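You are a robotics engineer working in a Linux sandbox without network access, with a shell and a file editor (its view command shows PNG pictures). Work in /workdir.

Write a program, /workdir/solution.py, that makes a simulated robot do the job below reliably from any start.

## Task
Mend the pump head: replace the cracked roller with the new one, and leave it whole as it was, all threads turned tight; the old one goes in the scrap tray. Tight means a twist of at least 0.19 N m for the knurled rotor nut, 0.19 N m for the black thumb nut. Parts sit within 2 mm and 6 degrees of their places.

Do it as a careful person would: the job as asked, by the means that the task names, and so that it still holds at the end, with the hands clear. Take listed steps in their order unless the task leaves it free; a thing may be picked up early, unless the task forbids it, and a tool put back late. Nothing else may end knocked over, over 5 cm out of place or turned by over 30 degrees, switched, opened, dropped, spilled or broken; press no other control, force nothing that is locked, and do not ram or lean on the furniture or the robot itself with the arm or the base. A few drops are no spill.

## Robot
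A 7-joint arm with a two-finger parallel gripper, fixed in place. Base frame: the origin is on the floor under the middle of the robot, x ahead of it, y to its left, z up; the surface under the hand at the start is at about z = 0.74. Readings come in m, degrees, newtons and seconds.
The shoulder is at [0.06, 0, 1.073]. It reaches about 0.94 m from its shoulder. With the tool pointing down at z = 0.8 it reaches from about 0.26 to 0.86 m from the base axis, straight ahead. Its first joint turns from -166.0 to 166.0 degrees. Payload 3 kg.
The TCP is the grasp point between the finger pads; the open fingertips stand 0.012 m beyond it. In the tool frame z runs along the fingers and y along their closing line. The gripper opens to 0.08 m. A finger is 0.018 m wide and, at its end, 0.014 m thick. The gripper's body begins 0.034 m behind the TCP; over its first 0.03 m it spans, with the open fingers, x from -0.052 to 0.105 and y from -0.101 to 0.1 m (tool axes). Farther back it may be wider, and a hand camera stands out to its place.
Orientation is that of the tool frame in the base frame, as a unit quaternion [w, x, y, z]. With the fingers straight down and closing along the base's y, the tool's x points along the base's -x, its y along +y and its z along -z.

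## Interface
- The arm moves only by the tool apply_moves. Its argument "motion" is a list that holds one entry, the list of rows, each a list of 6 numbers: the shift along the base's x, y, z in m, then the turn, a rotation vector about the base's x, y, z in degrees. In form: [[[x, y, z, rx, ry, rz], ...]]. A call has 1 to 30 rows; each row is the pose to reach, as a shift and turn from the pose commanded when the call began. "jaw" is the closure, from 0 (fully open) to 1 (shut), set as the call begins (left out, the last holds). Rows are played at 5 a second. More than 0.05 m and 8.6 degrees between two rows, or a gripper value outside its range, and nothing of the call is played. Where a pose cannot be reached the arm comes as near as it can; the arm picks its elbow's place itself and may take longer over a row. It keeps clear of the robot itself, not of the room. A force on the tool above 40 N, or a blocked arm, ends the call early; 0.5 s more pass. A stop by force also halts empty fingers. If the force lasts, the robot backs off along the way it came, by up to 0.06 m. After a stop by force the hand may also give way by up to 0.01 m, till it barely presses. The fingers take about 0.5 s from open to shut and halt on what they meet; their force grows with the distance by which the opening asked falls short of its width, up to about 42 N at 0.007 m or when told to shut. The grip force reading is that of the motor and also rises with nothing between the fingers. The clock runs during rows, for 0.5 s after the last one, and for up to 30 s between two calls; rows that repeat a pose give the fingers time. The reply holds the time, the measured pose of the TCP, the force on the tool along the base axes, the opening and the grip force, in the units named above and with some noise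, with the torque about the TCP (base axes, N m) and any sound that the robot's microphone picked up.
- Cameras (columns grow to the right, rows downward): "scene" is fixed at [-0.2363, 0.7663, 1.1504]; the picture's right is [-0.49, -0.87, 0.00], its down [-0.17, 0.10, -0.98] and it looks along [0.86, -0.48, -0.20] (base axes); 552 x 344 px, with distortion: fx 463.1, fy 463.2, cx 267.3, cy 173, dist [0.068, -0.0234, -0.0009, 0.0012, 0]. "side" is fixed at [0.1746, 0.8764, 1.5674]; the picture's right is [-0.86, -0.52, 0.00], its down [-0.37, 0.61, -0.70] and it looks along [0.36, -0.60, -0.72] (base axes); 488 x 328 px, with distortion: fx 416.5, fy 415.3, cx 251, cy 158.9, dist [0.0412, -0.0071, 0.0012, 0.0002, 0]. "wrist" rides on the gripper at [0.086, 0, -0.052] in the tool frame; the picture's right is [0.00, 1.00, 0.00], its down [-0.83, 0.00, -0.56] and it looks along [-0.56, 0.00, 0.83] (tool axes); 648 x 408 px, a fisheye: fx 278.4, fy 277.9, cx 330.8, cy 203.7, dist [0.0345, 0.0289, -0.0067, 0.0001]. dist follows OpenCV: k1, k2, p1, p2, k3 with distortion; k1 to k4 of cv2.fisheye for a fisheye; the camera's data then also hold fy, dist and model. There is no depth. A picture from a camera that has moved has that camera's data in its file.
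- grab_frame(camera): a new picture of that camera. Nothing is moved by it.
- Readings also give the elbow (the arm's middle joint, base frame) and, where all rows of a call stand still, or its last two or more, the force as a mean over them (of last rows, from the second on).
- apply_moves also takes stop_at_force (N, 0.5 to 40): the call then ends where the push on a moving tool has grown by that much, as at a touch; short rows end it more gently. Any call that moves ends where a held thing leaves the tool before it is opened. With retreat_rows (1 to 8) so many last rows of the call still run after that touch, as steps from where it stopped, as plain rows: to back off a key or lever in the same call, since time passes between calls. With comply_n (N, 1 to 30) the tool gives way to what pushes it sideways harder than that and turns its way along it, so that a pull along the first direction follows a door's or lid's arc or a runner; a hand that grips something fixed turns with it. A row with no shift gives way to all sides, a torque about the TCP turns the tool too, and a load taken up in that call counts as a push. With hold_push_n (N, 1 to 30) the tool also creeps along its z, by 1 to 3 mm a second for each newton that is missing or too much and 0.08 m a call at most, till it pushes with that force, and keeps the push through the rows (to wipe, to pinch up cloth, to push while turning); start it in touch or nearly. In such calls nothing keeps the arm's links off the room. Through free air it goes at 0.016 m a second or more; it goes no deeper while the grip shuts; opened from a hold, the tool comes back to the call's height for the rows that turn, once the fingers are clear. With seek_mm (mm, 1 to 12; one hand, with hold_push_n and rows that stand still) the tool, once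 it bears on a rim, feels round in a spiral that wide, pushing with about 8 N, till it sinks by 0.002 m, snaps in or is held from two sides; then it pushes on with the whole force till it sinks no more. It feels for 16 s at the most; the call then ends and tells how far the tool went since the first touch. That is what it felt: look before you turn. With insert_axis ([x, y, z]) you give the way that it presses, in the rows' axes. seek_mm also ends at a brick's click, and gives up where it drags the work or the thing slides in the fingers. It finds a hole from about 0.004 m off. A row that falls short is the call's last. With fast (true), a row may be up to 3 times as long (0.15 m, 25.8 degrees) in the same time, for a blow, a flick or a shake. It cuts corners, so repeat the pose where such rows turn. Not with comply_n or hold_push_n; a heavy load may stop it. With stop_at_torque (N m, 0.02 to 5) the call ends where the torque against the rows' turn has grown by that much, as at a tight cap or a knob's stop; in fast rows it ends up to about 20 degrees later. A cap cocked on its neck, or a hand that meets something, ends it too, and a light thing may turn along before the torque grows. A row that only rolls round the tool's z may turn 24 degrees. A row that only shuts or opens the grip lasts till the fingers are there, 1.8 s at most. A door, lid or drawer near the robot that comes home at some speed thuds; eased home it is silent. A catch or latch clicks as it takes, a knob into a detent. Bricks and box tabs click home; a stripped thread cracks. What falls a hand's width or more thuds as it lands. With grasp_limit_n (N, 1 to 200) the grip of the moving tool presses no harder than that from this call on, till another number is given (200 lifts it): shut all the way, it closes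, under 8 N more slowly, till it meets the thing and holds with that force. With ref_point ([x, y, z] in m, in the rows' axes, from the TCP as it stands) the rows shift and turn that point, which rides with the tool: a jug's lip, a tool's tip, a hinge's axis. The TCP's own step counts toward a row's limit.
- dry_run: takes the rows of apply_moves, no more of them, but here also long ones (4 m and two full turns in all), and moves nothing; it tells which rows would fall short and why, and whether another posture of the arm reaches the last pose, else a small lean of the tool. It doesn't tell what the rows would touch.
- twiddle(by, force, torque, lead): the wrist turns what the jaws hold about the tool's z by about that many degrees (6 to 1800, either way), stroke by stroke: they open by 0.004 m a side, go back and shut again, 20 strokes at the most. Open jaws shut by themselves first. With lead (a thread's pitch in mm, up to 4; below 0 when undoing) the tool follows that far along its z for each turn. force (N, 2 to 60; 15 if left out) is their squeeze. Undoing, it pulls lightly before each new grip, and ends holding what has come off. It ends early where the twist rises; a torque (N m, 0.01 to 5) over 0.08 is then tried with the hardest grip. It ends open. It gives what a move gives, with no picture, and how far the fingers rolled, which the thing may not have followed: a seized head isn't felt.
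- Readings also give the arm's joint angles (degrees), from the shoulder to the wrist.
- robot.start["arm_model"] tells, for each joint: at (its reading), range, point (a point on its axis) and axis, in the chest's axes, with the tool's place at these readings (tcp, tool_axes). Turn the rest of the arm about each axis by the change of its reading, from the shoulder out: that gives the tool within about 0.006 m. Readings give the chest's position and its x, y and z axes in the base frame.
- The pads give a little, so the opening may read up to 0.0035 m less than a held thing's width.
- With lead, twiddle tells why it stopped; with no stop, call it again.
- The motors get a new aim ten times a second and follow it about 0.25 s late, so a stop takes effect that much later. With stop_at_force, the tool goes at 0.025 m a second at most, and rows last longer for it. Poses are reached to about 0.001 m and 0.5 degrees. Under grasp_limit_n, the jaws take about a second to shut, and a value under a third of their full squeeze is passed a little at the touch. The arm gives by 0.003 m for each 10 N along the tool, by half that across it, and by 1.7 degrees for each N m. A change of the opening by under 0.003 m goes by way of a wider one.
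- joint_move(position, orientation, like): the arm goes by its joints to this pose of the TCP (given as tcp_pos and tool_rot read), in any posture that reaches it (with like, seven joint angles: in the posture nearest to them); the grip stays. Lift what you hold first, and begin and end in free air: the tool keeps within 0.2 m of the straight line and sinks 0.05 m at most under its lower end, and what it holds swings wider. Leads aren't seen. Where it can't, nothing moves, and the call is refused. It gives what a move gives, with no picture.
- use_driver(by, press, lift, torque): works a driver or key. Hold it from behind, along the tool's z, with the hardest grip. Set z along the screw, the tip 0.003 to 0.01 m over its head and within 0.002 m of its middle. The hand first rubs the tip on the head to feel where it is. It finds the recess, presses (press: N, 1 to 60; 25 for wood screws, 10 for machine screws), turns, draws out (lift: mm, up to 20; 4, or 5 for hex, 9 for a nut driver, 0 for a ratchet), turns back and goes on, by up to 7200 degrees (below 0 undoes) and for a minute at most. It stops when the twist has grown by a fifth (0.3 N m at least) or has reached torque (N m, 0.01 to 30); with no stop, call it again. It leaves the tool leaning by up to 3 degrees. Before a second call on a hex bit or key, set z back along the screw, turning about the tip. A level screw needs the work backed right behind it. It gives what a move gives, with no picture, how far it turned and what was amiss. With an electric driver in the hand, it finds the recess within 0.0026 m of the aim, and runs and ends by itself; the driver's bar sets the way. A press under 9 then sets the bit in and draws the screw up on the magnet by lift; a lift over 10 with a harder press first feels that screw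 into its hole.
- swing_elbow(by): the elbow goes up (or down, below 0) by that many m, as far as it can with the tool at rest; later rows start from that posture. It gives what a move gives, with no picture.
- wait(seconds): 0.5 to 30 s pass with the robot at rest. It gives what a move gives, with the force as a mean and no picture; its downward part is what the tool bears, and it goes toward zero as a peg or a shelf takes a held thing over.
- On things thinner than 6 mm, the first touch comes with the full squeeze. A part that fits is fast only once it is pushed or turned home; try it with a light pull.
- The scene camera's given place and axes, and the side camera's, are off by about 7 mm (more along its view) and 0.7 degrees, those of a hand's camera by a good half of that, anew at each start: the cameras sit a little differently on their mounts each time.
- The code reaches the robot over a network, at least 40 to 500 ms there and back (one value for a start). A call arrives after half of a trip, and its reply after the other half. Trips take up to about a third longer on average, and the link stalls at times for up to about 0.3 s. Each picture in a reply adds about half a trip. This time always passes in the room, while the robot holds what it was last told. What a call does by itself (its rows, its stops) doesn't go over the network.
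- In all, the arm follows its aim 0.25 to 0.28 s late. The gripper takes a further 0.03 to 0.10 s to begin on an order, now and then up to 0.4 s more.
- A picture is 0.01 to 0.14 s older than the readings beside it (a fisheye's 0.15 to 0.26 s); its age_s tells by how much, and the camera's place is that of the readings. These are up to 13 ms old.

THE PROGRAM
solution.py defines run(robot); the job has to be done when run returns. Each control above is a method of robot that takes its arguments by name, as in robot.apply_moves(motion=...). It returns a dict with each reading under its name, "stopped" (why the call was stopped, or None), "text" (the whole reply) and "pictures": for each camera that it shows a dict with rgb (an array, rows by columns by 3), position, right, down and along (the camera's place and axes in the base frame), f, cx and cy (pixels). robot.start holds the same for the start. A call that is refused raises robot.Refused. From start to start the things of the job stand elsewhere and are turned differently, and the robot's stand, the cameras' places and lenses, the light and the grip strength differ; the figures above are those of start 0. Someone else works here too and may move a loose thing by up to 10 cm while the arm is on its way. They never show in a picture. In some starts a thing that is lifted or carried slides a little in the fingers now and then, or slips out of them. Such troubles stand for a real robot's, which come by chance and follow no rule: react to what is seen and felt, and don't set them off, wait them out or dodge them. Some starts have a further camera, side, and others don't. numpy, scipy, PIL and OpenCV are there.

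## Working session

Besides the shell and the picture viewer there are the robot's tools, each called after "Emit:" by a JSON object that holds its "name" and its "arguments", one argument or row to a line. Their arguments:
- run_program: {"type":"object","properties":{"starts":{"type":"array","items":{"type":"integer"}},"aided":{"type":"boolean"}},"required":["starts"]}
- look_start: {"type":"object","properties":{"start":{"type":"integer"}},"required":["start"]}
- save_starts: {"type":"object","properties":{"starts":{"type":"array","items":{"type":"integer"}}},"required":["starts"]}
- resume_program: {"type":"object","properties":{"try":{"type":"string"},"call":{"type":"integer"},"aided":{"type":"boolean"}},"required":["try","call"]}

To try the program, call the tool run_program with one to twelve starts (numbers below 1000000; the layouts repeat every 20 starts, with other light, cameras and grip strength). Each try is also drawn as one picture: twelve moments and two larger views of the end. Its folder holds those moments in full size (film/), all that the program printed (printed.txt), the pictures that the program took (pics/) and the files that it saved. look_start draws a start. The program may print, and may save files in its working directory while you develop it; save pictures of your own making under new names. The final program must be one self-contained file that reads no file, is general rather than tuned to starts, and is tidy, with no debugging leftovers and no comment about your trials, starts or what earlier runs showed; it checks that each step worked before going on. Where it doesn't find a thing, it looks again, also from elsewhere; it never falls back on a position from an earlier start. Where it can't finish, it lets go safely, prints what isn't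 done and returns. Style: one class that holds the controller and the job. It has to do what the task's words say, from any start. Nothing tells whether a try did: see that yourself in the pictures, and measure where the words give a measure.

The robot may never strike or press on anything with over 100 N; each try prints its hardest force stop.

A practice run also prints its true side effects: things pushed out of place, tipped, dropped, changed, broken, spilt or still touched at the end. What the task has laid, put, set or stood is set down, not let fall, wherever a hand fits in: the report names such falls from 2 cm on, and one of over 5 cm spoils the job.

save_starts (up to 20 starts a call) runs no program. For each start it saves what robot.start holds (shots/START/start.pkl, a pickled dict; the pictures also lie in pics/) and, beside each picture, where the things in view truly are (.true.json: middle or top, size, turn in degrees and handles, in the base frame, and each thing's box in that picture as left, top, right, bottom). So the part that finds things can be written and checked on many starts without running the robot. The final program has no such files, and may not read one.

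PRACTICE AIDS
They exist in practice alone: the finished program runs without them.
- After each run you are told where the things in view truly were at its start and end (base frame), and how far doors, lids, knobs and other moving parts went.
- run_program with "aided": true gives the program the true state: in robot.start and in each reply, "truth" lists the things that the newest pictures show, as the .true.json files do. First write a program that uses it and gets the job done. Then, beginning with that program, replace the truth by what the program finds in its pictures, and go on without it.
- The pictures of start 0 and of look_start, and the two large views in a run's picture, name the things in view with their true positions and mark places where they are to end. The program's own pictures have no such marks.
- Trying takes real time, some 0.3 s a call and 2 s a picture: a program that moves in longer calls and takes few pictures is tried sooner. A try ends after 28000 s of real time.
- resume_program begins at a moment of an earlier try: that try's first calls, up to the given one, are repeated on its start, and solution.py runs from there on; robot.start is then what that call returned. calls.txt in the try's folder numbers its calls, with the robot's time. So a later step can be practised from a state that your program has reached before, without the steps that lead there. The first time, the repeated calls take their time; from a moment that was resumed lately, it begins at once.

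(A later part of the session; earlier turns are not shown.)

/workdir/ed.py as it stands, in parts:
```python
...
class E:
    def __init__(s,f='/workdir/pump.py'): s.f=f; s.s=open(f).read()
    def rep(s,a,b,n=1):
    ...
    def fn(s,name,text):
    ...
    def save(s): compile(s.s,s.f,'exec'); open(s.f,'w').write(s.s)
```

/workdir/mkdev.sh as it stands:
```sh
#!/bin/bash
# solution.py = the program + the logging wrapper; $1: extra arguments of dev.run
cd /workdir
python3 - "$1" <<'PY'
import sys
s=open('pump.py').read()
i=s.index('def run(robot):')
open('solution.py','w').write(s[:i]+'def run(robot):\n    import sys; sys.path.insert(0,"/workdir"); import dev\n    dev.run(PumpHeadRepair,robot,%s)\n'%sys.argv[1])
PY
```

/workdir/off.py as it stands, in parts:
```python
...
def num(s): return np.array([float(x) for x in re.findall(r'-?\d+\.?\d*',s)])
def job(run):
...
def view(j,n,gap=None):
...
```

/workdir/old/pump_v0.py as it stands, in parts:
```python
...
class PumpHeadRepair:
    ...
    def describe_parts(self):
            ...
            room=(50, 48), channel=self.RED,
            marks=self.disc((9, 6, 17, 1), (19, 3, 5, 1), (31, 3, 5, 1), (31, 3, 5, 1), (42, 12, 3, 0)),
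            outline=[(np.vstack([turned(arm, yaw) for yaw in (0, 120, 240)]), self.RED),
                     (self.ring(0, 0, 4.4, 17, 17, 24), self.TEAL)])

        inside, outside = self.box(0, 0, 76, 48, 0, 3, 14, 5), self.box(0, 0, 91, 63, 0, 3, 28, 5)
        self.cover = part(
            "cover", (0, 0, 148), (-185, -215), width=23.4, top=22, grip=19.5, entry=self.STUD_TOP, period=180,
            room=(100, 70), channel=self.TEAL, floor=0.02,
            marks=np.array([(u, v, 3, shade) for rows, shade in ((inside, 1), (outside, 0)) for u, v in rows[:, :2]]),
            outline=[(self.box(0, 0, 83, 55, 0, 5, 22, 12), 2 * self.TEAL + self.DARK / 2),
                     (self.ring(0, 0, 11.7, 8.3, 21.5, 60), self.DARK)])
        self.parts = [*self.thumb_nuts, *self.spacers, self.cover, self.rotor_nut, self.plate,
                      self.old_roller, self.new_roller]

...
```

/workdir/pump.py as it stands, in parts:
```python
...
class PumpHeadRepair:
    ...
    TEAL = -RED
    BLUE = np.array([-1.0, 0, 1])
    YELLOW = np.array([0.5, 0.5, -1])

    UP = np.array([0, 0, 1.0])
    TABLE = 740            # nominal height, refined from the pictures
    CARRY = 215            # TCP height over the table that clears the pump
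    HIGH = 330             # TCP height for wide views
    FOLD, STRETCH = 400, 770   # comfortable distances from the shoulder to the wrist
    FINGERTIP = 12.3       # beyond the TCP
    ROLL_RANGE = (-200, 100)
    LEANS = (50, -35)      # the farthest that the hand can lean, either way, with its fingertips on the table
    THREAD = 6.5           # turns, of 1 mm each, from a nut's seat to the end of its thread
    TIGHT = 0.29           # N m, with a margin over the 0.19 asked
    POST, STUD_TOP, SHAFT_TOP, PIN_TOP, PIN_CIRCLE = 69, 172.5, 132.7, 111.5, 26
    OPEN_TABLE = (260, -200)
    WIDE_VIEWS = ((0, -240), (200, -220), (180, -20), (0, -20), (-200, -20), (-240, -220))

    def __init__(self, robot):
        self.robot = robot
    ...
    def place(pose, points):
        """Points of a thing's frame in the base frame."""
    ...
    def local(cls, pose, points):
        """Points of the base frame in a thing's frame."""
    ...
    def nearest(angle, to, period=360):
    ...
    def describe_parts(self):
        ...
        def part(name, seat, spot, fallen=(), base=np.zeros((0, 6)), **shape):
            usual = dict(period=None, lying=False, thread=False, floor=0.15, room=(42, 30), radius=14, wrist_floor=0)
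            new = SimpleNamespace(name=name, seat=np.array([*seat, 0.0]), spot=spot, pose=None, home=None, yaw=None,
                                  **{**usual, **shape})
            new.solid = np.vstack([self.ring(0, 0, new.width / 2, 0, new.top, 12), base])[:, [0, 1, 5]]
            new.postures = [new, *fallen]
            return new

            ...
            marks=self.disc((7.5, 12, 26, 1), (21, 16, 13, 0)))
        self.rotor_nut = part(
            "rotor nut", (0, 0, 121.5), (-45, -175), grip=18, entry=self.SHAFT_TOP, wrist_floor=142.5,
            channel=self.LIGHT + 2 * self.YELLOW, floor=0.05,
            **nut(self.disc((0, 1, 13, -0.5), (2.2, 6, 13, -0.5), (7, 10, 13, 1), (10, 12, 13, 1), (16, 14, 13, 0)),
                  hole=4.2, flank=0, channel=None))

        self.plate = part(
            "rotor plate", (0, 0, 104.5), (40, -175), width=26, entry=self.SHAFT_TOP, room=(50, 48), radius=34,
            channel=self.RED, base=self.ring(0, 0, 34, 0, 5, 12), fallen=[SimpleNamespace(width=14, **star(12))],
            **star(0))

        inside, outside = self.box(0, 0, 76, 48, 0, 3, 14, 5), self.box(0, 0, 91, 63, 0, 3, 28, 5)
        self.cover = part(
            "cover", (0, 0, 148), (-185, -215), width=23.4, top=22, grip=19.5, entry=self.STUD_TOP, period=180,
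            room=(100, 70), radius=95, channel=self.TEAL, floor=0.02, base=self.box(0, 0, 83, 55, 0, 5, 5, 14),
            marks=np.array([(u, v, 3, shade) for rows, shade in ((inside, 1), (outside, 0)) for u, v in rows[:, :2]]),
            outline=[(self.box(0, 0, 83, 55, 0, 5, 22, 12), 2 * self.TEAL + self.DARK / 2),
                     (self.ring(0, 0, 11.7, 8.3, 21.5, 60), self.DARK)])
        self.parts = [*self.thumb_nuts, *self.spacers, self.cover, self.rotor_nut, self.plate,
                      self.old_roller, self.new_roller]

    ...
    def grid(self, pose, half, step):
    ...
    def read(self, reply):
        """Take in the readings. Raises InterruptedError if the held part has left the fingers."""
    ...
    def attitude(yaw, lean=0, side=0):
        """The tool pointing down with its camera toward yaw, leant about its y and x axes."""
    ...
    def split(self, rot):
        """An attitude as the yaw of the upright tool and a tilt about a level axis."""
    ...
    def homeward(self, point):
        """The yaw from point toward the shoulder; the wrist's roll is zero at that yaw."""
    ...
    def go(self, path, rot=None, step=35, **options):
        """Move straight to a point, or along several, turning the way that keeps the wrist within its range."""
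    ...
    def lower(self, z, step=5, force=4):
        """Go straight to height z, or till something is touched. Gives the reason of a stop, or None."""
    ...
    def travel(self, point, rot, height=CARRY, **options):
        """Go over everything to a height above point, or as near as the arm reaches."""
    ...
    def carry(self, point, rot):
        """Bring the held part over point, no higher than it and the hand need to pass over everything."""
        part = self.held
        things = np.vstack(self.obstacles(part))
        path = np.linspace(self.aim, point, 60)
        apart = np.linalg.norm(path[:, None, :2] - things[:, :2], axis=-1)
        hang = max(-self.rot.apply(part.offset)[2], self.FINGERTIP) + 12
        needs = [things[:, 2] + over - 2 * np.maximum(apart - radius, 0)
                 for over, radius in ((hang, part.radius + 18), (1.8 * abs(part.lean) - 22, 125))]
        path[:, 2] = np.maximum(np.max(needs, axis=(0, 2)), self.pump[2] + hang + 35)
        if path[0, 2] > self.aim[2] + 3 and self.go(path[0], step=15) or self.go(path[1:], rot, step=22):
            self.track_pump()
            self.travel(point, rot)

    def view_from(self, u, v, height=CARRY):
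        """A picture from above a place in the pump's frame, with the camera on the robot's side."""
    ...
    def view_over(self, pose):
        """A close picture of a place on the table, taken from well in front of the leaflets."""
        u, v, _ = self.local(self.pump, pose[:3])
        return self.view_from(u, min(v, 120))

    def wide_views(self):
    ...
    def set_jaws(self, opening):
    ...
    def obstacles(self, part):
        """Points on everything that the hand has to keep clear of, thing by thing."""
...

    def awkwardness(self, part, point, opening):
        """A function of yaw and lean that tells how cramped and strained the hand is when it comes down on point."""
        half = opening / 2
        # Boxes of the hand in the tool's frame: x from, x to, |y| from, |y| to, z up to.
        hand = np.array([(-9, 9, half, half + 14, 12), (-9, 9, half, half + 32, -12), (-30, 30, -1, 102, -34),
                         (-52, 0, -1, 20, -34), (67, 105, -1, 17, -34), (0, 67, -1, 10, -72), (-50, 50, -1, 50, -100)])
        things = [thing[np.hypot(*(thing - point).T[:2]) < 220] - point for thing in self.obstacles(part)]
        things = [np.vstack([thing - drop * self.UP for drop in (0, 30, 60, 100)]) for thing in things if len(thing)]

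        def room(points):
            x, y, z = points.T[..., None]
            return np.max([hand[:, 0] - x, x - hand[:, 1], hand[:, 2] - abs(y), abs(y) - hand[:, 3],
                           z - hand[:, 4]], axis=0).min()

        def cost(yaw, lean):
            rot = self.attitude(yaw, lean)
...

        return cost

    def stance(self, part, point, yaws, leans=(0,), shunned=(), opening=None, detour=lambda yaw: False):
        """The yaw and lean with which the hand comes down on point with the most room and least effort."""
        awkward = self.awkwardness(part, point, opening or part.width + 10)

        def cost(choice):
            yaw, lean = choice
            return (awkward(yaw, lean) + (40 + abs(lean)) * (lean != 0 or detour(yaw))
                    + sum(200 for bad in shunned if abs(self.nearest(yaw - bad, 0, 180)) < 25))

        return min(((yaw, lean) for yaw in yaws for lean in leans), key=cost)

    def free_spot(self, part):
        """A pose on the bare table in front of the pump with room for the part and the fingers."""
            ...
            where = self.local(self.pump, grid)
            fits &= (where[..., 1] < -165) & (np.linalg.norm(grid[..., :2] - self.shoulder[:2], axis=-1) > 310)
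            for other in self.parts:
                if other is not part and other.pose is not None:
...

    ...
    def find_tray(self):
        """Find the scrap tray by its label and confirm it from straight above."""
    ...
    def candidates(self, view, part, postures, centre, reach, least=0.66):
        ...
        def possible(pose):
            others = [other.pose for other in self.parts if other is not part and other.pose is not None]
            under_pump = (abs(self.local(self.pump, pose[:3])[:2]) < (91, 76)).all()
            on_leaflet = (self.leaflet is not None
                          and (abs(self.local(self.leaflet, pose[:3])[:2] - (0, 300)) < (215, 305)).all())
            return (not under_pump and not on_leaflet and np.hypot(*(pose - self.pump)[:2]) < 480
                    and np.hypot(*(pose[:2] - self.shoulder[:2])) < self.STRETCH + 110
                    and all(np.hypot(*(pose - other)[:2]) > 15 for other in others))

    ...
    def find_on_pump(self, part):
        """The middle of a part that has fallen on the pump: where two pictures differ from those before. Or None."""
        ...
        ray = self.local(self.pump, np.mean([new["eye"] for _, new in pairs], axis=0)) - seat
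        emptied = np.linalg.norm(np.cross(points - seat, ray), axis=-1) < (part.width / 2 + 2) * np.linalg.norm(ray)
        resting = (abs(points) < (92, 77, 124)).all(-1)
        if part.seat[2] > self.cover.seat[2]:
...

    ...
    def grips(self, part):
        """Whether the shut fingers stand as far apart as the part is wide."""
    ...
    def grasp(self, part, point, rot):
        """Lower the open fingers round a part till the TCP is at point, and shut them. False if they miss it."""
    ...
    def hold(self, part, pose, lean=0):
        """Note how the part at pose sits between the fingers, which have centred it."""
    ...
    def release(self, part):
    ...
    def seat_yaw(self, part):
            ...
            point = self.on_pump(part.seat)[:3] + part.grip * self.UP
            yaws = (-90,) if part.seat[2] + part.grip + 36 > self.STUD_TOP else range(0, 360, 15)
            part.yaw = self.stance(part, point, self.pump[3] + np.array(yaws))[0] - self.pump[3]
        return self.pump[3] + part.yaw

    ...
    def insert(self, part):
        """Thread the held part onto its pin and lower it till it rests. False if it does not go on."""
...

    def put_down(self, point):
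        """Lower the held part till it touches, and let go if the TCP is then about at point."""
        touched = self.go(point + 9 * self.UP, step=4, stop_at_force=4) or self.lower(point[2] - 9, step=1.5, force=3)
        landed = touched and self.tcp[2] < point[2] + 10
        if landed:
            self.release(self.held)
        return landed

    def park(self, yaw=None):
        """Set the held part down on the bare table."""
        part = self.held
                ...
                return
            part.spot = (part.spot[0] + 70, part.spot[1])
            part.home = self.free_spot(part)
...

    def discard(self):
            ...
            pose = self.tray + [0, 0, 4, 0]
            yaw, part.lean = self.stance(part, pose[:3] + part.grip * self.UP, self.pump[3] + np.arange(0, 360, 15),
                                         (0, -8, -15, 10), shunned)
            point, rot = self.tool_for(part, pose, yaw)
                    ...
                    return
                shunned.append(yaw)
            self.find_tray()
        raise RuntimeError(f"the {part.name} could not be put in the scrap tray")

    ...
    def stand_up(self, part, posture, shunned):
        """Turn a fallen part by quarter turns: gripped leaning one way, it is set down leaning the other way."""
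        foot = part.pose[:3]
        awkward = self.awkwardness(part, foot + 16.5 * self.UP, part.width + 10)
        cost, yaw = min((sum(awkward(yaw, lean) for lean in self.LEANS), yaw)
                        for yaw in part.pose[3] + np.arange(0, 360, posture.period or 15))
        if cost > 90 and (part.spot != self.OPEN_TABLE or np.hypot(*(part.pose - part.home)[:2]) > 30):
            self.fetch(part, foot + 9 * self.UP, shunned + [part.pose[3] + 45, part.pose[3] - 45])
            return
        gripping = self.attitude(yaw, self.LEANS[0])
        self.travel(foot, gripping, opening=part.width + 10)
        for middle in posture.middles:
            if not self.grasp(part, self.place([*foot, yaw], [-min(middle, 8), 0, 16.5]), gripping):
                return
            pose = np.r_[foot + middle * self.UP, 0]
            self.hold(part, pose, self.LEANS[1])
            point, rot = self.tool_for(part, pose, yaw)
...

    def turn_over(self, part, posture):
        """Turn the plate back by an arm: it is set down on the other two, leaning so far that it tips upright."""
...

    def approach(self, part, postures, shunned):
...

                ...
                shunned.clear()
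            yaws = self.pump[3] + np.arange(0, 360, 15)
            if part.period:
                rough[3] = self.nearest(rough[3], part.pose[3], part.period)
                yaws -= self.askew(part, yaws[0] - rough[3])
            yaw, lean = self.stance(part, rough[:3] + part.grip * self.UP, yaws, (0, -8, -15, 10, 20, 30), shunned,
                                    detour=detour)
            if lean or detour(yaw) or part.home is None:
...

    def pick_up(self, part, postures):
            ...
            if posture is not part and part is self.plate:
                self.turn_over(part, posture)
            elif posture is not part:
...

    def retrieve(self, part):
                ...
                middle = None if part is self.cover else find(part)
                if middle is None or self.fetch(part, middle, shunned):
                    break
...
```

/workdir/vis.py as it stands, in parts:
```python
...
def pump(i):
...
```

```bash
cd /workdir && cp pump.py old/pump_v7.py && cat > tmp/p9.py <<'EOF'
import sys; sys.path.insert(0,'/workdir')
from ed import E
e=E()
e.rep('''    FOLD, STRETCH = 400, 770   # comfortable distances from the shoulder to the wrist
''','''    STRETCH = 770          # the longest comfortable distance from the shoulder to the wrist
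    SPAN = (-480, 420)     # how far the hand works to the left and to the right of the pump
''')
e.rep('''    LEANS = (50, -35) ''','''    YAWS = np.arange(0, 360, 15)
    LEANS = (50, -35) ''')
e.fn('awkwardness','''
    def awkwardness(self, part, point, opening, shunned=()):
        """A function of yaw and lean that tells how cramped and strained the hand is when it comes down on point.

        The shunned pairs of yaw and lean have failed there before.
        """
        half = opening / 2
        # Boxes of the hand in the tool's frame: x from, x to, |y| from, |y| to, z up to.
        hand = np.array([(-9, 9, half, half + 14, 12), (-9, 9, half, half + 32, -12), (-30, 30, -1, 102, -34),
                         (-52, 0, -1, 20, -34), (67, 105, -1, 17, -34), (0, 67, -1, 10, -72), (-50, 50, -1, 50, -100)])
        things = [thing[np.hypot(*(thing - point).T[:2]) < 220] - point for thing in self.obstacles(part)]
        things = [np.vstack([thing - drop * self.UP for drop in (0, 30, 60, 100)]) for thing in things if len(thing)]
        outward = (point - self.shoulder) * [1, 1, 0]
        distance = np.linalg.norm(outward)

        def room(points):
            x, y, z = points.T[..., None]
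            return np.max([hand[:, 0] - x, x - hand[:, 1], hand[:, 2] - abs(y), abs(y) - hand[:, 3],
                           z - hand[:, 4]], axis=0).min()

        def cost(yaw, lean):
            rot = self.attitude(yaw, lean)
            wrist = point - 207 * rot.apply(self.UP)
            crowding = sum(max(12 - room(rot.inv().apply(thing)), 0) for thing in things)
            too_far = max(np.linalg.norm(wrist - self.shoulder) - self.STRETCH,
                          self.local(self.pump, wrist)[0] - self.SPAN[1], 0)
            # The nearer the point, the less the sixth joint lets the hand lean toward the robot.
            too_bent = max(np.degrees(np.arcsin(rot.apply(self.UP) @ outward / distance)) - (distance - 150) / 13, 0)
            roll = self.nearest(self.homeward(point) - yaw, np.mean(self.ROLL_RANGE))
            failures = sum(1 + 2 * (abs(lean - bad_lean) < 10) for bad_yaw, bad_lean in shunned
                           if abs(self.nearest(yaw - bad_yaw, 0, 180)) < 25)
            return (10 * crowding + 3 * too_far + 20 * too_bent + 100 * failures
                    + 0.1 * abs(self.nearest(yaw - self.pump[3] + 90, 0))
                    + 1000 * (not self.ROLL_RANGE[0] < roll < self.ROLL_RANGE[1]))

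        return cost
''')
e.fn('stance','''
    def stance(self, part, point, yaws, leans=(0,), shunned=(), opening=None, detour=lambda yaw: False):
        """The yaw and lean with which the hand comes down on point with the most room and least effort."""
        awkward = self.awkwardness(part, point, opening or part.width + 10, shunned)
        return min((awkward(yaw, lean) + (40 + abs(lean)) * (lean != 0 or detour(yaw)), yaw, lean)
                   for yaw in yaws for lean in leans)[1:]

    def leaning_yaw(self, part, foot, yaws, shunned):
        """The least effort with which the hand leans both ways over a part at foot, and the yaw that it takes."""
        awkward = self.awkwardness(part, foot + 16.5 * self.UP, part.width + 10, shunned)
        return min((sum(awkward(yaw, lean) for lean in self.LEANS), yaw) for yaw in yaws)
''')
e.rep('''            fits &= (where[..., 1] < -165) & (np.linalg.norm(grid[..., :2] - self.shoulder[:2], axis=-1) > 310)
''','''            fits &= (where[..., 1] < -165) & (abs(where[..., 0]) < self.SPAN[1] - 40)
            fits &= np.linalg.norm(grid[..., :2] - self.shoulder[:2], axis=-1) > 310
''')
e.rep('''        return self.view_from(u, min(v, 120))''','''        return self.view_from(np.clip(u, *self.SPAN), min(v, 120))''')
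e.rep('''            under_pump = (abs(self.local(self.pump, pose[:3])[:2]) < (91, 76)).all()
''','''            u, v, _ = self.local(self.pump, pose[:3])
            under_pump = abs(u) < 91 and abs(v) < 76
''')
e.rep('''            return (not under_pump and not on_leaflet and np.hypot(*(pose - self.pump)[:2]) < 480
''','''            return (not under_pump and not on_leaflet and np.hypot(u, v) < -self.SPAN[0] and u < self.SPAN[1]
''')
e.rep('''        emptied = np.linalg.norm(np.cross(points - seat, ray), axis=-1) < (part.width / 2 + 2) * np.linalg.norm(ray)
''','''        emptied = np.linalg.norm(np.cross(points - seat, ray), axis=-1) < (part.radius + 2) * np.linalg.norm(ray)
''')
e.rep('''            usual = dict(period=None, lying=False, thread=False, floor=0.15, room=(42, 30), radius=14, wrist_floor=0)''',
      '''            usual = dict(period=None, lying=False, thread=False, floor=0.15, room=(42, 30), wrist_floor=0)''')
e.rep('''            new.postures = [new, *fallen]
''','''            new.radius = np.hypot(*new.solid.T[:2]).max()
            new.postures = [new, *fallen]
''')
e.rep(''' room=(50, 48), radius=34,''',''' room=(50, 48),''')
e.rep('''room=(100, 70), radius=95, channel''','''room=(100, 70), channel''')
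e.rep('''((hang, part.radius + 18), ''','''((hang, max(part.radius, 14) + 18), ''')
e.rep('''            yaws = (-90,) if part.seat[2] + part.grip + 36 > self.STUD_TOP else range(0, 360, 15)
''','''            yaws = (-90,) if part.seat[2] + part.grip + 36 > self.STUD_TOP else self.YAWS
''')
e.fn('put_down','''
    def put_down(self, point):
        """Lower the held part till it touches, and let go unless the TCP is then well above point."""
        touched = (self.go(point + 9 * self.UP, step=4, stop_at_force=4)
                   or self.lower(self.pump[2] + 7, step=1.5, force=3))
        landed = touched and self.tcp[2] < point[2] + 10
        if landed:
            self.release(self.held)
        return landed
''')
e.rep('''            part.spot = (part.spot[0] + 70, part.spot[1])''','''            part.spot = (part.spot[0] - np.copysign(70, part.spot[0]), part.spot[1])''')
e.rep('''            yaw, part.lean = self.stance(part, pose[:3] + part.grip * self.UP, self.pump[3] + np.arange(0, 360, 15),
''','''            yaw, part.lean = self.stance(part, pose[:3] + part.grip * self.UP, self.pump[3] + self.YAWS,
''')
e.rep('''                    return
                shunned.append(yaw)
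            self.find_tray()''','''                    return
                shunned.append((yaw, part.lean))
            self.find_tray()''')
e.fn('fetch','''
    def fetch(self, part, middle, yaws, shunned):
        """Grip a fallen part round its middle, however it lies, and set it down on the open table, if that works."""
        point, opening = middle + 5 * self.UP, np.hypot(part.width, part.top) + 6
        yaw, lean = self.stance(part, point, yaws, (0, -15, 15, -30, 30, 45), shunned, opening)
        part.spot = self.OPEN_TABLE
        part.home = self.free_spot(part)
        _, axis = self.leaning_yaw(part, part.home[:3], self.pump[3] + self.YAWS, shunned)
        shunned.append((yaw, lean))
        self.travel(point, self.attitude(yaw, lean), opening=opening)
        if self.lower(point[2], step=3, force=3):
            self.go(self.aim + self.UP)
        if self.tcp[2] > middle[2] + self.FINGERTIP + part.top / 2 + 1:
            return False
        self.set_jaws(0)
        if self.gap < 5 or self.lower(self.tcp[2] + 15, step=3, force=8):
            self.set_jaws(opening)
            return False
        shunned.clear()
        self.hold(part, np.r_[self.tcp - (part.radius + 16) * self.UP, 0], lean)
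        # A lying part, gripped by its sides or by its ends, comes to lie along the way that the hand will lean.
        yaws = axis + np.array((0, 180) if self.grips(part) else (90, 270))
        self.park(self.stance(part, part.home[:3] + 16.5 * self.UP, yaws, (lean,))[0])
        return True
''')
e.rep('''        foot = part.pose[:3]
        awkward = self.awkwardness(part, foot + 16.5 * self.UP, part.width + 10)
        cost, yaw = min((sum(awkward(yaw, lean) for lean in self.LEANS), yaw)
                        for yaw in part.pose[3] + np.arange(0, 360, posture.period or 15))
        if cost > 90 and (part.spot != self.OPEN_TABLE or np.hypot(*(part.pose - part.home)[:2]) > 30):
            self.fetch(part, foot + 9 * self.UP, shunned + [part.pose[3] + 45, part.pose[3] - 45])
            return
''','''        foot, elsewhere = part.pose[:3], self.place(self.pump, [*self.OPEN_TABLE, 0])
        cost, yaw = self.leaning_yaw(part, foot, part.pose[3] + np.arange(0, 360, posture.period or 15), shunned)
        if cost > self.leaning_yaw(part, elsewhere, self.pump[3] + self.YAWS, shunned)[0] + 80:
            self.fetch(part, foot + 9 * self.UP, part.pose[3] + np.arange(0, 360, 90 if posture.lying else 15), shunned)
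            return
''')
e.rep('''[-min(middle, 8), 0, 16.5]), gripping):
                return
''','''[-min(middle, 8), 0, 16.5]), gripping):
                shunned.append((yaw, self.LEANS[0]))
                return
''')
e.fn('turn_over','''
    def turn_over(self, part, posture, shunned):
        """Turn the plate back by an arm: it is set down on the other two, leaning so far that it tips upright."""
        tips = {yaw: self.place([*part.pose[:3], yaw], [32, 0, posture.grip])
                for yaw in part.pose[3] + np.arange(0, 360, 120)}
        _, yaw, lean = min((self.awkwardness(part, tip, posture.width + 10, shunned)(yaw, lean) + 90 * (lean == 0),
                            yaw, lean) for yaw, tip in tips.items() for lean in (self.LEANS[1], 0))
        part.spot = self.OPEN_TABLE
        part.home = self.free_spot(part)
        self.travel(tips[yaw], self.attitude(yaw, lean), opening=posture.width + 10)
        if not self.grasp(posture, tips[yaw], self.attitude(yaw, lean)):
            shunned.append((yaw, lean))
            return
        self.hold(part, part.pose, lean)
        yaw = self.homeward(part.home) - 90 * np.sign(self.local(self.pump, part.home[:3])[0])
        if lean:
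            part.lean, part.offset = 80, self.attitude(0, 80).inv().apply(-49 * self.UP)
            self.travel(part.home, self.attitude(yaw, part.lean), self.CARRY + 40)
        self.park(yaw)
''')
e.rep('''            yaws = self.pump[3] + np.arange(0, 360, 15)
''','''            yaws = self.pump[3] + self.YAWS
''')
e.rep('''yaws, (0, -8, -15, 10, 20, 30), shunned,
                                    detour=detour)''','''yaws, (0, -8, -15, -30, 10, 20, 30),
                                    shunned, detour=detour)''')
e.rep('self.turn_over(part, posture)','self.turn_over(part, posture, shunned)')
e.rep('''            else:
                shunned.append(yaw)
''','''            else:
                shunned.append((yaw, lean))
''')
e.rep('self.fetch(part, middle, shunned):','self.fetch(part, middle, self.pump[3] + self.YAWS, shunned):')
e.save()
EOF
python3 tmp/p9.py && awk 'length>120{print FILENAME":"FNR}' pump.py; grep -n "FOLD\|arange(0, 360, 15)\|\.radius" pump.py
```

```text
34:    YAWS = np.arange(0, 360, 15)
142:            new.radius = np.hypot(*new.solid.T[:2]).max()
490:                 for over, radius in ((hang, max(part.radius, 14) + 18), (1.8 * abs(part.lean) - 22, 125))]
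772:        emptied = np.linalg.norm(np.cross(points - seat, ray), axis=-1) < (part.radius + 2) * np.linalg.norm(ray)
1070:        self.hold(part, np.r_[self.tcp - (part.radius + 16) * self.UP, 0], lean)
```

```bash
cd /workdir && cat > tmp/e16.py <<'EOF'
import sys; sys.path.insert(0,'/workdir')
import off,cv2,numpy as np,re,glob
from multiprocessing import Pool
def one(f):
    run=f.split('/')[-2]; L=open(f).read().split('\n'); out=[]
    if not any('find_on_pump' in l for l in L): return out
    j=off.job(run)
    def pump_at(i): return off.num([x for x in L[:i] if re.search(r' pump \[',x)][-1].split('pump')[1])[:4]
    def views(i):
        ns=[(k,int(x.split()[-1])) for k,x in enumerate(L) if k>i and '. picture' in x][:3]; vs=[]
        for k,n in ns: j.pump=pump_at(k+4); vs.append(off.view(j,n))
        return vs
    for i,l in enumerate(L):
        m=re.search(r'> find_on_pump (.*)',l)
        if not m: continue
        s=[k for k in range(i) if re.search(r'> (remove|install) ',L[k])][-1]
        s=next(k for k in range(s,i) if '> track_pump' in L[k])
        name=m[1].strip(); parts=[p for p in j.parts if p.name==name]
        cnt=sum(1 for k in range(i) if re.search(r'> (remove|install) '+name,L[k]))
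        part=parts[{1:0,2:1,3:1,4:0}[cnt]] if len(parts)==2 else parts[0]
        for x in L[:i]:
            if re.search(r' cracked \[',x): j.old_roller.seat=off.num(x.split('cracked')[1]); j.new_roller.seat=j.old_roller.seat.copy()
        j.before=views(s); new=views(i); j.photograph=lambda:new
        r=j.find_on_pump(part)
        old=next(x for x in L[i:] if '< find_on_pump' in x).split('=')[1].split('cpu')[0]
        if r is not None or 'None' not in old: out.append(f"{run} {l.split()[0]} {name} old {old} new {r}")
        else: out.append('.')
    return out
with Pool(4) as p:
    res=sum(p.map(one,sorted(glob.glob('/workdir/runs/02[89]*/log.txt'))),[])
print(res.count('.'),'none'); print('\n'.join(r for r in res if r!='.'))
EOF
python3 tmp/e16.py; ./mkdev.sh "chance={'thumb nut':0.15,'spacer':0.2,'rotor nut':0.35,'rotor plate':0.6,'new roller':0.6,'cracked roller':0.6,'cover':0.3},seed=3"
```

```text
39 none
029_start146 662 new roller old  [598.7 328.4 819.3]  new [598.7 328.4 819.3]
029_start146 678 new roller old  [598.7 328.4 819.3]  new [598.7 328.4 816.3]
029_start146 695 new roller old  [597.7 329.5 816.3]  new [597.7 329.5 816.3]
029_start146 712 new roller old  [597.7 329.5 816.3]  new [597.7 329.5 816.3]
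029_start146 728 new roller old  [598.7 328.4 819.3]  new [598.7 328.4 816.3]
029_start147 381 rotor plate old  [503.3 403.8 821. ]  new [503.2 403.7 820.9]
029_start147 397 rotor plate old  [505.1 400.8 816.2]  new [503.3 403.9 820.5]
029_start147 414 rotor plate old  [505.1 402.9 816.2]  new [503.2 403.8 821. ]
029_start147 431 rotor plate old  [503.2 403.9 821.1]  new [503.1 403.7 821. ]
029_start147 448 rotor plate old  [503.3 404.2 820.6]  new [503.3 404.1 820.4]
029_start151 571 rotor plate old  [124.4 619.3 845.9]  new None
```

Emit:
{"name": "run_program", "arguments": {
  "starts": [144,145,151,159,150,152,153,154,155,156],
  "aided": true
}}

```text
start 144: the program ran to its end; ended at 1926 s after 1155 calls; force stops 0; side effects: none; picture: runs/030_start144/film.png
truly, at the start (base frame, m): roller middle [0.626, -0.22, 0.831], turned -90.0 degrees; roller middle [0.587, -0.197, 0.831], turned -90.0 degrees; roller middle [0.4, -0.188, 0.753], turned -105.0 degrees; rotor plate middle [0.605, -0.22, 0.853], turned -90.0 degrees; pump cover middle [0.6, -0.22, 0.899], turned -90.0 degrees; nylon spacer middle [0.6, -0.151, 0.897], turned -90.0 degrees; nylon spacer middle [0.6, -0.289, 0.897], turned -90.0 degrees; knurled rotor nut middle [0.6, -0.22, 0.868], turned -90.0 degrees; black thumb nut middle [0.6, -0.151, 0.907], turned -90.0 degrees; black thumb nut middle [0.6, -0.289, 0.907], turned -90.0 degrees; cracked roller middle [0.587, -0.242, 0.831], turned -90.0 degrees; scrap top [0.525, -0.46, 0.744], turned -70.0 degrees
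truly, at the end (base frame, m): roller middle [0.626, -0.22, 0.831], turned -90.0 degrees; roller middle [0.587, -0.198, 0.831], turned -90.0 degrees; roller middle [0.587, -0.242, 0.831], turned 33.0 degrees; rotor plate middle [0.606, -0.221, 0.853], turned -91.0 degrees; pump cover middle [0.599, -0.22, 0.899], turned -90.0 degrees; nylon spacer middle [0.6, -0.152, 0.897], turned -91.0 degrees; nylon spacer middle [0.6, -0.289, 0.897], turned -78.0 degrees; knurled rotor nut middle [0.6, -0.22, 0.868], turned 144.0 degrees; black thumb nut middle [0.6, -0.151, 0.907], turned -77.0 degrees; black thumb nut middle [0.6, -0.289, 0.907], turned -132.0 degrees; cracked roller middle [0.525, -0.459, 0.757], turned -160.0 degrees; scrap top [0.525, -0.46, 0.744], turned -70.0 degrees; roller pump middle [0.6, -0.22, 0.826], turned -90.0 degrees; spares dish middle [0.58, -0.02, 0.746], turned -84.0 degrees; pump leaflet middle [0.887, -0.21, 0.873], turned -100.0 degrees
the spacer slipped out of the fingers
the rotor nut slipped out of the fingers
the new roller slipped out of the fingers
the rotor plate slipped out of the fingers
the rotor nut slipped out of the fingers
The pump head is mended.

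start 145: the program ran to its end; ended at 1787 s after 958 calls; force stops 0; side effects: none; picture: runs/030_start145/film.png
truly, at the start (base frame, m): roller middle [0.563, 0.464, 0.831], turned -45.0 degrees; roller middle [0.519, 0.452, 0.831], turned -45.0 degrees; roller middle [0.463, 0.616, 0.753], turned 74.0 degrees; rotor plate middle [0.548, 0.449, 0.853], turned -45.0 degrees; pump cover middle [0.544, 0.445, 0.899], turned -45.0 degrees; nylon spacer middle [0.496, 0.494, 0.897], turned -45.0 degrees; nylon spacer middle [0.593, 0.397, 0.897], turned -45.0 degrees; knurled rotor nut middle [0.544, 0.445, 0.868], turned -45.0 degrees; black thumb nut middle [0.496, 0.494, 0.907], turned -45.0 degrees; black thumb nut middle [0.593, 0.397, 0.907], turned -45.0 degrees; cracked roller middle [0.551, 0.42, 0.831], turned -45.0 degrees; scrap top [0.647, 0.283, 0.744], turned -48.0 degrees
truly, at the end (base frame, m): roller middle [0.562, 0.463, 0.831], turned -45.0 degrees; roller middle [0.519, 0.452, 0.831], turned -45.0 degrees; roller middle [0.513, 0.346, 0.753], turned 9.0 degrees; rotor plate middle [0.491, 0.254, 0.748], turned 0.0 degrees; pump cover middle [0.262, 0.424, 0.751], turned -45.0 degrees; nylon spacer middle [0.446, 0.197, 0.744], turned -46.0 degrees; nylon spacer middle [0.497, 0.144, 0.744], turned -46.0 degrees; knurled rotor nut middle [0.387, 0.353, 0.746], turned 56.0 degrees; black thumb nut middle [0.345, 0.296, 0.746], turned 163.0 degrees; black thumb nut middle [0.399, 0.249, 0.746], turned 48.0 degrees; cracked roller middle [0.647, 0.284, 0.757], turned -90.0 degrees; scrap top [0.647, 0.283, 0.744], turned -48.0 degrees; roller pump middle [0.544, 0.444, 0.826], turned -45.0 degrees; scrap tray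 middle [0.647, 0.283, 0.751], turned -48.0 degrees; spares dish middle [0.389, 0.573, 0.746], turned -39.0 degrees; pump leaflet middle [0.735, 0.625, 0.873], turned -61.0 degrees
the thumb nut slipped out of the fingers
the rotor nut slipped out of the fingers
the rotor nut slipped out of the fingers
the rotor plate slipped out of the fingers
the new roller slipped out of the fingers
Stopped: the new roller is lost or lies where the fingers cannot get at it. Not done: fit the new roller; fit the rotor plate; fit the rotor nut; fit the cover; fit the spacer; fit the spacer; fit the thumb nut; fit the thumb nut.

start 151: the program ran to its end; ended at 1018 s after 618 calls; force stops 0; side effects: none; picture: runs/030_start151/film.png
truly, at the start (base frame, m): roller middle [0.12, 0.626, 0.831], turned 0.0 degrees; roller middle [0.098, 0.587, 0.831], turned 0.0 degrees; roller middle [0.094, 0.47, 0.753], turned -12.0 degrees; rotor plate middle [0.12, 0.605, 0.853], turned 0.0 degrees; pump cover middle [0.12, 0.6, 0.899], turned 0.0 degrees; nylon spacer middle [0.051, 0.6, 0.897], turned 0.0 degrees; nylon spacer middle [0.189, 0.6, 0.897], turned 0.0 degrees; knurled rotor nut middle [0.12, 0.6, 0.868], turned 0.0 degrees; black thumb nut middle [0.051, 0.6, 0.907], turned 0.0 degrees; black thumb nut middle [0.189, 0.6, 0.907], turned 0.0 degrees; cracked roller middle [0.143, 0.587, 0.831], turned 0.0 degrees; scrap top [0.372, 0.695, 0.744], turned 12.0 degrees
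truly, at the end (base frame, m): roller middle [0.121, 0.624, 0.831], turned 0.0 degrees; roller middle [0.098, 0.586, 0.831], turned 0.0 degrees; roller middle [0.093, 0.469, 0.753], turned -14.0 degrees; rotor plate middle [0.162, 0.432, 0.748], turned 46.0 degrees; pump cover middle [-0.063, 0.383, 0.751], turned 0.0 degrees; nylon spacer middle [0.228, 0.357, 0.744], turned 0.0 degrees; nylon spacer middle [0.296, 0.354, 0.744], turned 0.0 degrees; knurled rotor nut middle [0.076, 0.42, 0.746], turned 83.0 degrees; black thumb nut middle [0.086, 0.356, 0.746], turned -166.0 degrees; black thumb nut middle [0.157, 0.358, 0.746], turned -164.0 degrees; cracked roller middle [0.35, 0.685, 0.757], turned -90.0 degrees; scrap top [0.372, 0.695, 0.744], turned 12.0 degrees; spares dish middle [-0.08, 0.58, 0.746], turned 6.0 degrees; roller pump middle [0.12, 0.599, 0.826], turned 0.0 degrees
the thumb nut slipped out of the fingers
the spacer slipped out of the fingers
the spacer slipped out of the fingers
the rotor plate slipped out of the fingers
the cracked roller slipped out of the fingers
Stopped: the cracked roller is lost or lies where the fingers cannot get at it. Not done: put the cracked roller in the scrap tray; fit the new roller; fit the rotor plate; fit the rotor nut; fit the cover; fit the spacer; fit the spacer; fit the thumb nut; fit the thumb nut.

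start 159: the program ran to its end; ended at 1813 s after 1002 calls; force stops 0; side effects: none; picture: runs/030_start159/film.png
truly, at the start (base frame, m): roller middle [0.726, -0.02, 0.831], turned -90.0 degrees; roller middle [0.687, 0.003, 0.831], turned -90.0 degrees; roller middle [0.861, 0.167, 0.753], turned 71.0 degrees; rotor plate middle [0.705, -0.02, 0.853], turned -90.0 degrees; pump cover middle [0.7, -0.02, 0.899], turned -90.0 degrees; nylon spacer middle [0.7, 0.049, 0.897], turned -90.0 degrees; nylon spacer middle [0.7, -0.089, 0.897], turned -90.0 degrees; knurled rotor nut middle [0.7, -0.02, 0.868], turned -90.0 degrees; black thumb nut middle [0.7, 0.049, 0.907], turned -90.0 degrees; black thumb nut middle [0.7, -0.089, 0.907], turned -90.0 degrees; cracked roller middle [0.687, -0.042, 0.831], turned -90.0 degrees; scrap top [0.622, -0.193, 0.744], turned 6.0 degrees
truly, at the end (base frame, m): roller middle [0.724, -0.021, 0.831], turned -91.0 degrees; roller middle [0.685, 0.001, 0.831], turned -91.0 degrees; roller middle [0.685, -0.043, 0.831], turned 72.0 degrees; rotor plate middle [0.703, -0.021, 0.853], turned -91.0 degrees; pump cover middle [0.698, -0.022, 0.899], turned -91.0 degrees; nylon spacer middle [0.699, 0.047, 0.897], turned -90.0 degrees; nylon spacer middle [0.697, -0.091, 0.897], turned -90.0 degrees; knurled rotor nut middle [0.698, -0.021, 0.868], turned -179.0 degrees; black thumb nut middle [0.699, 0.048, 0.907], turned -119.0 degrees; black thumb nut middle [0.697, -0.09, 0.907], turned 151.0 degrees; cracked roller middle [0.623, -0.193, 0.757], turned -119.0 degrees; scrap top [0.622, -0.193, 0.744], turned 6.0 degrees; roller pump middle [0.698, -0.021, 0.826], turned -91.0 degrees;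 spares dish middle [0.68, 0.18, 0.746], turned -84.0 degrees; pump leaflet middle [0.971, -0.1, 0.873], turned -103.0 degrees; scrap tray middle [0.622, -0.193, 0.751], turned 6.0 degrees
the cover slipped out of the fingers
the rotor plate slipped out of the fingers
the rotor nut slipped out of the fingers
The pump head is mended.

start 150: the program ran to its end; ended at 1051 s after 634 calls; force stops 1, the hardest at 40 N; side effects: rp worn on the floor; rp worn was dropped, not set down; picture: runs/030_start150/film.png
truly, at the start (base frame, m): roller middle [0.598, 0.429, 0.831], turned -45.0 degrees; roller middle [0.555, 0.417, 0.831], turned -45.0 degrees; roller middle [0.457, 0.357, 0.753], turned -73.0 degrees; rotor plate middle [0.584, 0.414, 0.853], turned -45.0 degrees; pump cover middle [0.58, 0.41, 0.899], turned -45.0 degrees; nylon spacer middle [0.531, 0.459, 0.897], turned -45.0 degrees; nylon spacer middle [0.629, 0.361, 0.897], turned -45.0 degrees; knurled rotor nut middle [0.58, 0.41, 0.868], turned -45.0 degrees; black thumb nut middle [0.531, 0.459, 0.907], turned -45.0 degrees; black thumb nut middle [0.629, 0.361, 0.907], turned -45.0 degrees; cracked roller middle [0.587, 0.385, 0.831], turned -45.0 degrees; scrap top [0.79, 0.222, 0.744], turned -67.0 degrees
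truly, at the end (base frame, m): roller middle [0.597, 0.428, 0.831], turned -45.0 degrees; roller middle [0.554, 0.416, 0.831], turned -45.0 degrees; roller middle [0.588, 0.057, 0.753], turned 136.0 degrees; rotor plate middle [0.487, 0.266, 0.748], turned 0.0 degrees; pump cover middle [0.296, 0.388, 0.751], turned -45.0 degrees; nylon spacer middle [0.48, 0.163, 0.744], turned -31.0 degrees; nylon spacer middle [0.529, 0.112, 0.744], turned -20.0 degrees; knurled rotor nut middle [0.621, 0.084, 0.746], turned -9.0 degrees; black thumb nut middle [0.383, 0.266, 0.746], turned 120.0 degrees; black thumb nut middle [0.43, 0.214, 0.746], turned 37.0 degrees; cracked roller middle [0.625, -0.172, 0.011], turned 130.0 degrees; scrap top [0.79, 0.222, 0.744], turned -67.0 degrees; spares dish middle [0.424, 0.537, 0.746], turned -39.0 degrees; roller pump middle [0.578, 0.409, 0.826], turned -45.0 degrees
the spacer slipped out of the fingers
the rotor nut slipped out of the fingers
the cracked roller slipped out of the fingers
Stopped: the cracked roller is lost or lies where the fingers cannot get at it. Not done: put the cracked roller in the scrap tray; fit the new roller; fit the rotor plate; fit the rotor nut; fit the cover; fit the spacer; fit the spacer; fit the thumb nut; fit the thumb nut.

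start 152: the program ran to its end; ended at 1415 s after 830 calls; force stops 0; side effects: none; picture: runs/030_start152/film.png
truly, at the start (base frame, m): roller middle [0.598, 0.358, 0.831], turned -45.0 degrees; roller middle [0.555, 0.346, 0.831], turned -45.0 degrees; roller middle [0.464, 0.278, 0.753], turned 40.0 degrees; rotor plate middle [0.584, 0.343, 0.853], turned -45.0 degrees; pump cover middle [0.58, 0.339, 0.899], turned -45.0 degrees; nylon spacer middle [0.531, 0.388, 0.897], turned -45.0 degrees; nylon spacer middle [0.629, 0.291, 0.897], turned -45.0 degrees; knurled rotor nut middle [0.58, 0.339, 0.868], turned -45.0 degrees; black thumb nut middle [0.531, 0.388, 0.907], turned -45.0 degrees; black thumb nut middle [0.629, 0.291, 0.907], turned -45.0 degrees; cracked roller middle [0.587, 0.314, 0.831], turned -45.0 degrees; scrap top [0.683, 0.166, 0.744], turned -154.0 degrees; end plate middle [0.198, 0.7, 0.753], turned -41.0 degrees
truly, at the end (base frame, m): roller middle [0.598, 0.356, 0.831], turned -46.0 degrees; roller middle [0.554, 0.345, 0.831], turned -46.0 degrees; roller middle [0.586, 0.313, 0.831], turned 163.0 degrees; rotor plate middle [0.542, 0.302, 0.822], turned -49.0 degrees; pump cover middle [0.297, 0.32, 0.751], turned -46.0 degrees; nylon spacer middle [0.48, 0.09, 0.744], turned -46.0 degrees; nylon spacer middle [0.525, 0.04, 0.744], turned -45.0 degrees; knurled rotor nut middle [0.617, 0.012, 0.746], turned 89.0 degrees; black thumb nut middle [0.383, 0.191, 0.746], turned 152.0 degrees; black thumb nut middle [0.434, 0.142, 0.746], turned 141.0 degrees; cracked roller middle [0.683, 0.166, 0.757], turned -91.0 degrees; scrap top [0.683, 0.166, 0.744], turned -154.0 degrees; spares dish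 middle [0.424, 0.467, 0.746], turned -39.0 degrees; roller pump middle [0.58, 0.338, 0.826], turned -46.0 degrees
the rotor nut slipped out of the fingers
the new roller slipped out of the fingers
the rotor plate slipped out of the fingers
Stopped: the rotor plate is lost or lies where the fingers cannot get at it. Not done: fit the rotor plate; fit the rotor nut; fit the cover; fit the spacer; fit the spacer; fit the thumb nut; fit the thumb nut.

start 153: the program ran to its end; ended at 752 s after 475 calls; force stops 0; side effects: none; picture: runs/030_start153/film.png
truly, at the start (base frame, m): roller middle [0.634, 0.322, 0.831], turned -45.0 degrees; roller middle [0.59, 0.311, 0.831], turned -45.0 degrees; roller middle [0.41, 0.313, 0.753], turned 2.0 degrees; rotor plate middle [0.619, 0.308, 0.853], turned -45.0 degrees; pump cover middle [0.615, 0.304, 0.899], turned -45.0 degrees; nylon spacer middle [0.566, 0.353, 0.897], turned -45.0 degrees; nylon spacer middle [0.664, 0.255, 0.897], turned -45.0 degrees; knurled rotor nut middle [0.615, 0.304, 0.868], turned -45.0 degrees; black thumb nut middle [0.566, 0.353, 0.907], turned -45.0 degrees; black thumb nut middle [0.664, 0.255, 0.907], turned -45.0 degrees; cracked roller middle [0.622, 0.279, 0.831], turned -45.0 degrees; scrap top [0.663, 0.071, 0.744], turned -20.0 degrees
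truly, at the end (base frame, m): roller middle [0.633, 0.321, 0.831], turned -45.0 degrees; roller middle [0.59, 0.31, 0.831], turned -46.0 degrees; roller middle [0.41, 0.313, 0.753], turned 2.0 degrees; rotor plate middle [0.619, 0.306, 0.853], turned -46.0 degrees; pump cover middle [0.325, 0.275, 0.751], turned -45.0 degrees; nylon spacer middle [0.519, 0.056, 0.744], turned -46.0 degrees; nylon spacer middle [0.565, 0.005, 0.744], turned -45.0 degrees; knurled rotor nut middle [0.413, 0.154, 0.746], turned -62.0 degrees; black thumb nut middle [0.387, 0.141, 0.746], turned 131.0 degrees; black thumb nut middle [0.47, 0.108, 0.746], turned 39.0 degrees; cracked roller middle [0.621, 0.277, 0.831], turned -45.0 degrees; scrap top [0.663, 0.071, 0.744], turned -20.0 degrees; spares dish middle [0.46, 0.431, 0.746], turned -39.0 degrees; roller pump middle [0.615, 0.303, 0.826], turned -45.0 degrees
the thumb nut slipped out of the fingers
the rotor nut slipped out of the fingers
Stopped: the rotor nut is lost or lies where the fingers cannot get at it. Not done: take off the rotor nut; find the rotor's angle; take off the rotor plate; find the cracked roller; put the cracked roller in the scrap tray; fit the new roller; fit the rotor plate; fit the rotor nut; fit the cover; fit the spacer; fit the spacer; fit the thumb nut; fit the thumb nut.

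start 154: the program ran to its end; ended at 1625 s after 832 calls; force stops 0; side effects: none; picture: runs/030_start154/film.png
truly, at the start (base frame, m): roller middle [0.563, 0.393, 0.831], turned -45.0 degrees; roller middle [0.519, 0.381, 0.831], turned -45.0 degrees; roller middle [0.611, 0.499, 0.753], turned 179.0 degrees; rotor plate middle [0.548, 0.378, 0.853], turned -45.0 degrees; pump cover middle [0.544, 0.375, 0.899], turned -45.0 degrees; nylon spacer middle [0.496, 0.424, 0.897], turned -45.0 degrees; nylon spacer middle [0.593, 0.326, 0.897], turned -45.0 degrees; knurled rotor nut middle [0.544, 0.375, 0.868], turned -45.0 degrees; black thumb nut middle [0.496, 0.424, 0.907], turned -45.0 degrees; black thumb nut middle [0.593, 0.326, 0.907], turned -45.0 degrees; cracked roller middle [0.551, 0.35, 0.831], turned -45.0 degrees; scrap top [0.698, 0.187, 0.744], turned -64.0 degrees; roller pump middle [0.544, 0.375, 0.826], turned -45.0 degrees
truly, at the end (base frame, m): roller middle [0.563, 0.393, 0.831], turned -46.0 degrees; roller middle [0.52, 0.381, 0.831], turned -45.0 degrees; roller middle [0.562, 0.368, 0.829], turned -15.0 degrees; rotor plate middle [0.457, 0.223, 0.748], turned -90.0 degrees; pump cover middle [0.263, 0.354, 0.751], turned -45.0 degrees; nylon spacer middle [0.454, 0.122, 0.744], turned -45.0 degrees; nylon spacer middle [0.497, 0.076, 0.744], turned -44.0 degrees; knurled rotor nut middle [0.392, 0.284, 0.746], turned 9.0 degrees; black thumb nut middle [0.348, 0.226, 0.746], turned 155.0 degrees; black thumb nut middle [0.397, 0.175, 0.746], turned 144.0 degrees; cracked roller middle [0.698, 0.188, 0.757], turned 31.0 degrees; scrap top [0.698, 0.187, 0.744], turned -64.0 degrees; roller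 pump middle [0.545, 0.374, 0.826], turned -45.0 degrees; spares dish middle [0.389, 0.502, 0.746], turned -39.0 degrees
the cracked roller slipped out of the fingers
the new roller slipped out of the fingers
Stopped: the new roller is lost or lies where the fingers cannot get at it. Not done: fit the new roller; fit the rotor plate; fit the rotor nut; fit the cover; fit the spacer; fit the spacer; fit the thumb nut; fit the thumb nut.

start 155: the program ran to its end; ended at 1142 s after 642 calls; force stops 0; side effects: rp worn was dropped, not set down; picture: runs/030_start155/film.png
truly, at the start (base frame, m): roller middle [0.669, 0.429, 0.831], turned -45.0 degrees; roller middle [0.625, 0.417, 0.831], turned -45.0 degrees; roller middle [0.434, 0.44, 0.753], turned 13.0 degrees; rotor plate middle [0.654, 0.414, 0.853], turned -45.0 degrees; pump cover middle [0.651, 0.41, 0.899], turned -45.0 degrees; nylon spacer middle [0.602, 0.459, 0.897], turned -45.0 degrees; nylon spacer middle [0.699, 0.361, 0.897], turned -45.0 degrees; knurled rotor nut middle [0.651, 0.41, 0.868], turned -45.0 degrees; black thumb nut middle [0.602, 0.459, 0.907], turned -45.0 degrees; black thumb nut middle [0.699, 0.361, 0.907], turned -45.0 degrees; cracked roller middle [0.657, 0.385, 0.831], turned -45.0 degrees; scrap top [0.766, 0.26, 0.744], turned -72.0 degrees
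truly, at the end (base frame, m): 
the spacer slipped out of the fingers
the rotor plate slipped out of the fingers
the cracked roller slipped out of the fingers
Stopped: the cracked roller is lost or lies where the fingers cannot get at it. Not done: put the cracked roller in the scrap tray; fit the new roller; fit the rotor plate; fit the rotor nut; fit the cover; fit the spacer; fit the spacer; fit the thumb nut; fit the thumb nut.

start 156: the program ran to its end; ended at 585 s after 370 calls; force stops 0; side effects: none; picture: runs/030_start156/film.png
truly, at the start (base frame, m): roller middle [0.634, 0.393, 0.831], turned -45.0 degrees; roller middle [0.59, 0.381, 0.831], turned -45.0 degrees; roller middle [0.397, 0.336, 0.757], turned 126.0 degrees; rotor plate middle [0.619, 0.378, 0.853], turned -45.0 degrees; pump cover middle [0.615, 0.375, 0.899], turned -45.0 degrees; nylon spacer middle [0.566, 0.424, 0.897], turned -45.0 degrees; nylon spacer middle [0.664, 0.326, 0.897], turned -45.0 degrees; knurled rotor nut middle [0.615, 0.375, 0.868], turned -45.0 degrees; black thumb nut middle [0.566, 0.424, 0.907], turned -45.0 degrees; black thumb nut middle [0.664, 0.326, 0.907], turned -45.0 degrees; cracked roller middle [0.622, 0.35, 0.831], turned -45.0 degrees; scrap top [0.69, 0.151, 0.744], turned -54.0 degrees; spares dish middle [0.424, 0.344, 0.746], turned -72.0 degrees
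truly, at the end (base frame, m): roller middle [0.634, 0.392, 0.831], turned -46.0 degrees; roller middle [0.59, 0.381, 0.831], turned -46.0 degrees; roller middle [0.397, 0.336, 0.757], turned 126.0 degrees; rotor plate middle [0.619, 0.377, 0.853], turned -46.0 degrees; pump cover middle [0.57, 0.38, 0.881], turned -37.0 degrees; nylon spacer middle [0.514, 0.127, 0.744], turned -45.0 degrees; nylon spacer middle [0.563, 0.078, 0.744], turned -45.0 degrees; knurled rotor nut middle [0.615, 0.374, 0.868], turned -46.0 degrees; black thumb nut middle [0.415, 0.225, 0.746], turned 129.0 degrees; black thumb nut middle [0.468, 0.176, 0.746], turned 47.0 degrees; cracked roller middle [0.622, 0.349, 0.831], turned -46.0 degrees; scrap top [0.69, 0.151, 0.744], turned -54.0 degrees; roller pump middle [0.615, 0.374, 0.826], turned -46.0 degrees; pump leaflet middle [0.822, 0.552, 0.873], turned -58.0 degrees; spares dish middle [0.424, 0.344, 0.746], turned -72.0 degrees; scrap tray middle [0.69, 0.151, 0.751], turned -54.0 degrees
the cover slipped out of the fingers
Stopped: the cover could not be taken off. Not done: take off the cover; take off the rotor nut; find the rotor's angle; take off the rotor plate; find the cracked roller; put the cracked roller in the scrap tray; fit the new roller; fit the rotor plate; fit the rotor nut; fit the cover; fit the spacer; fit the spacer; fit the thumb nut; fit the thumb nut.
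```

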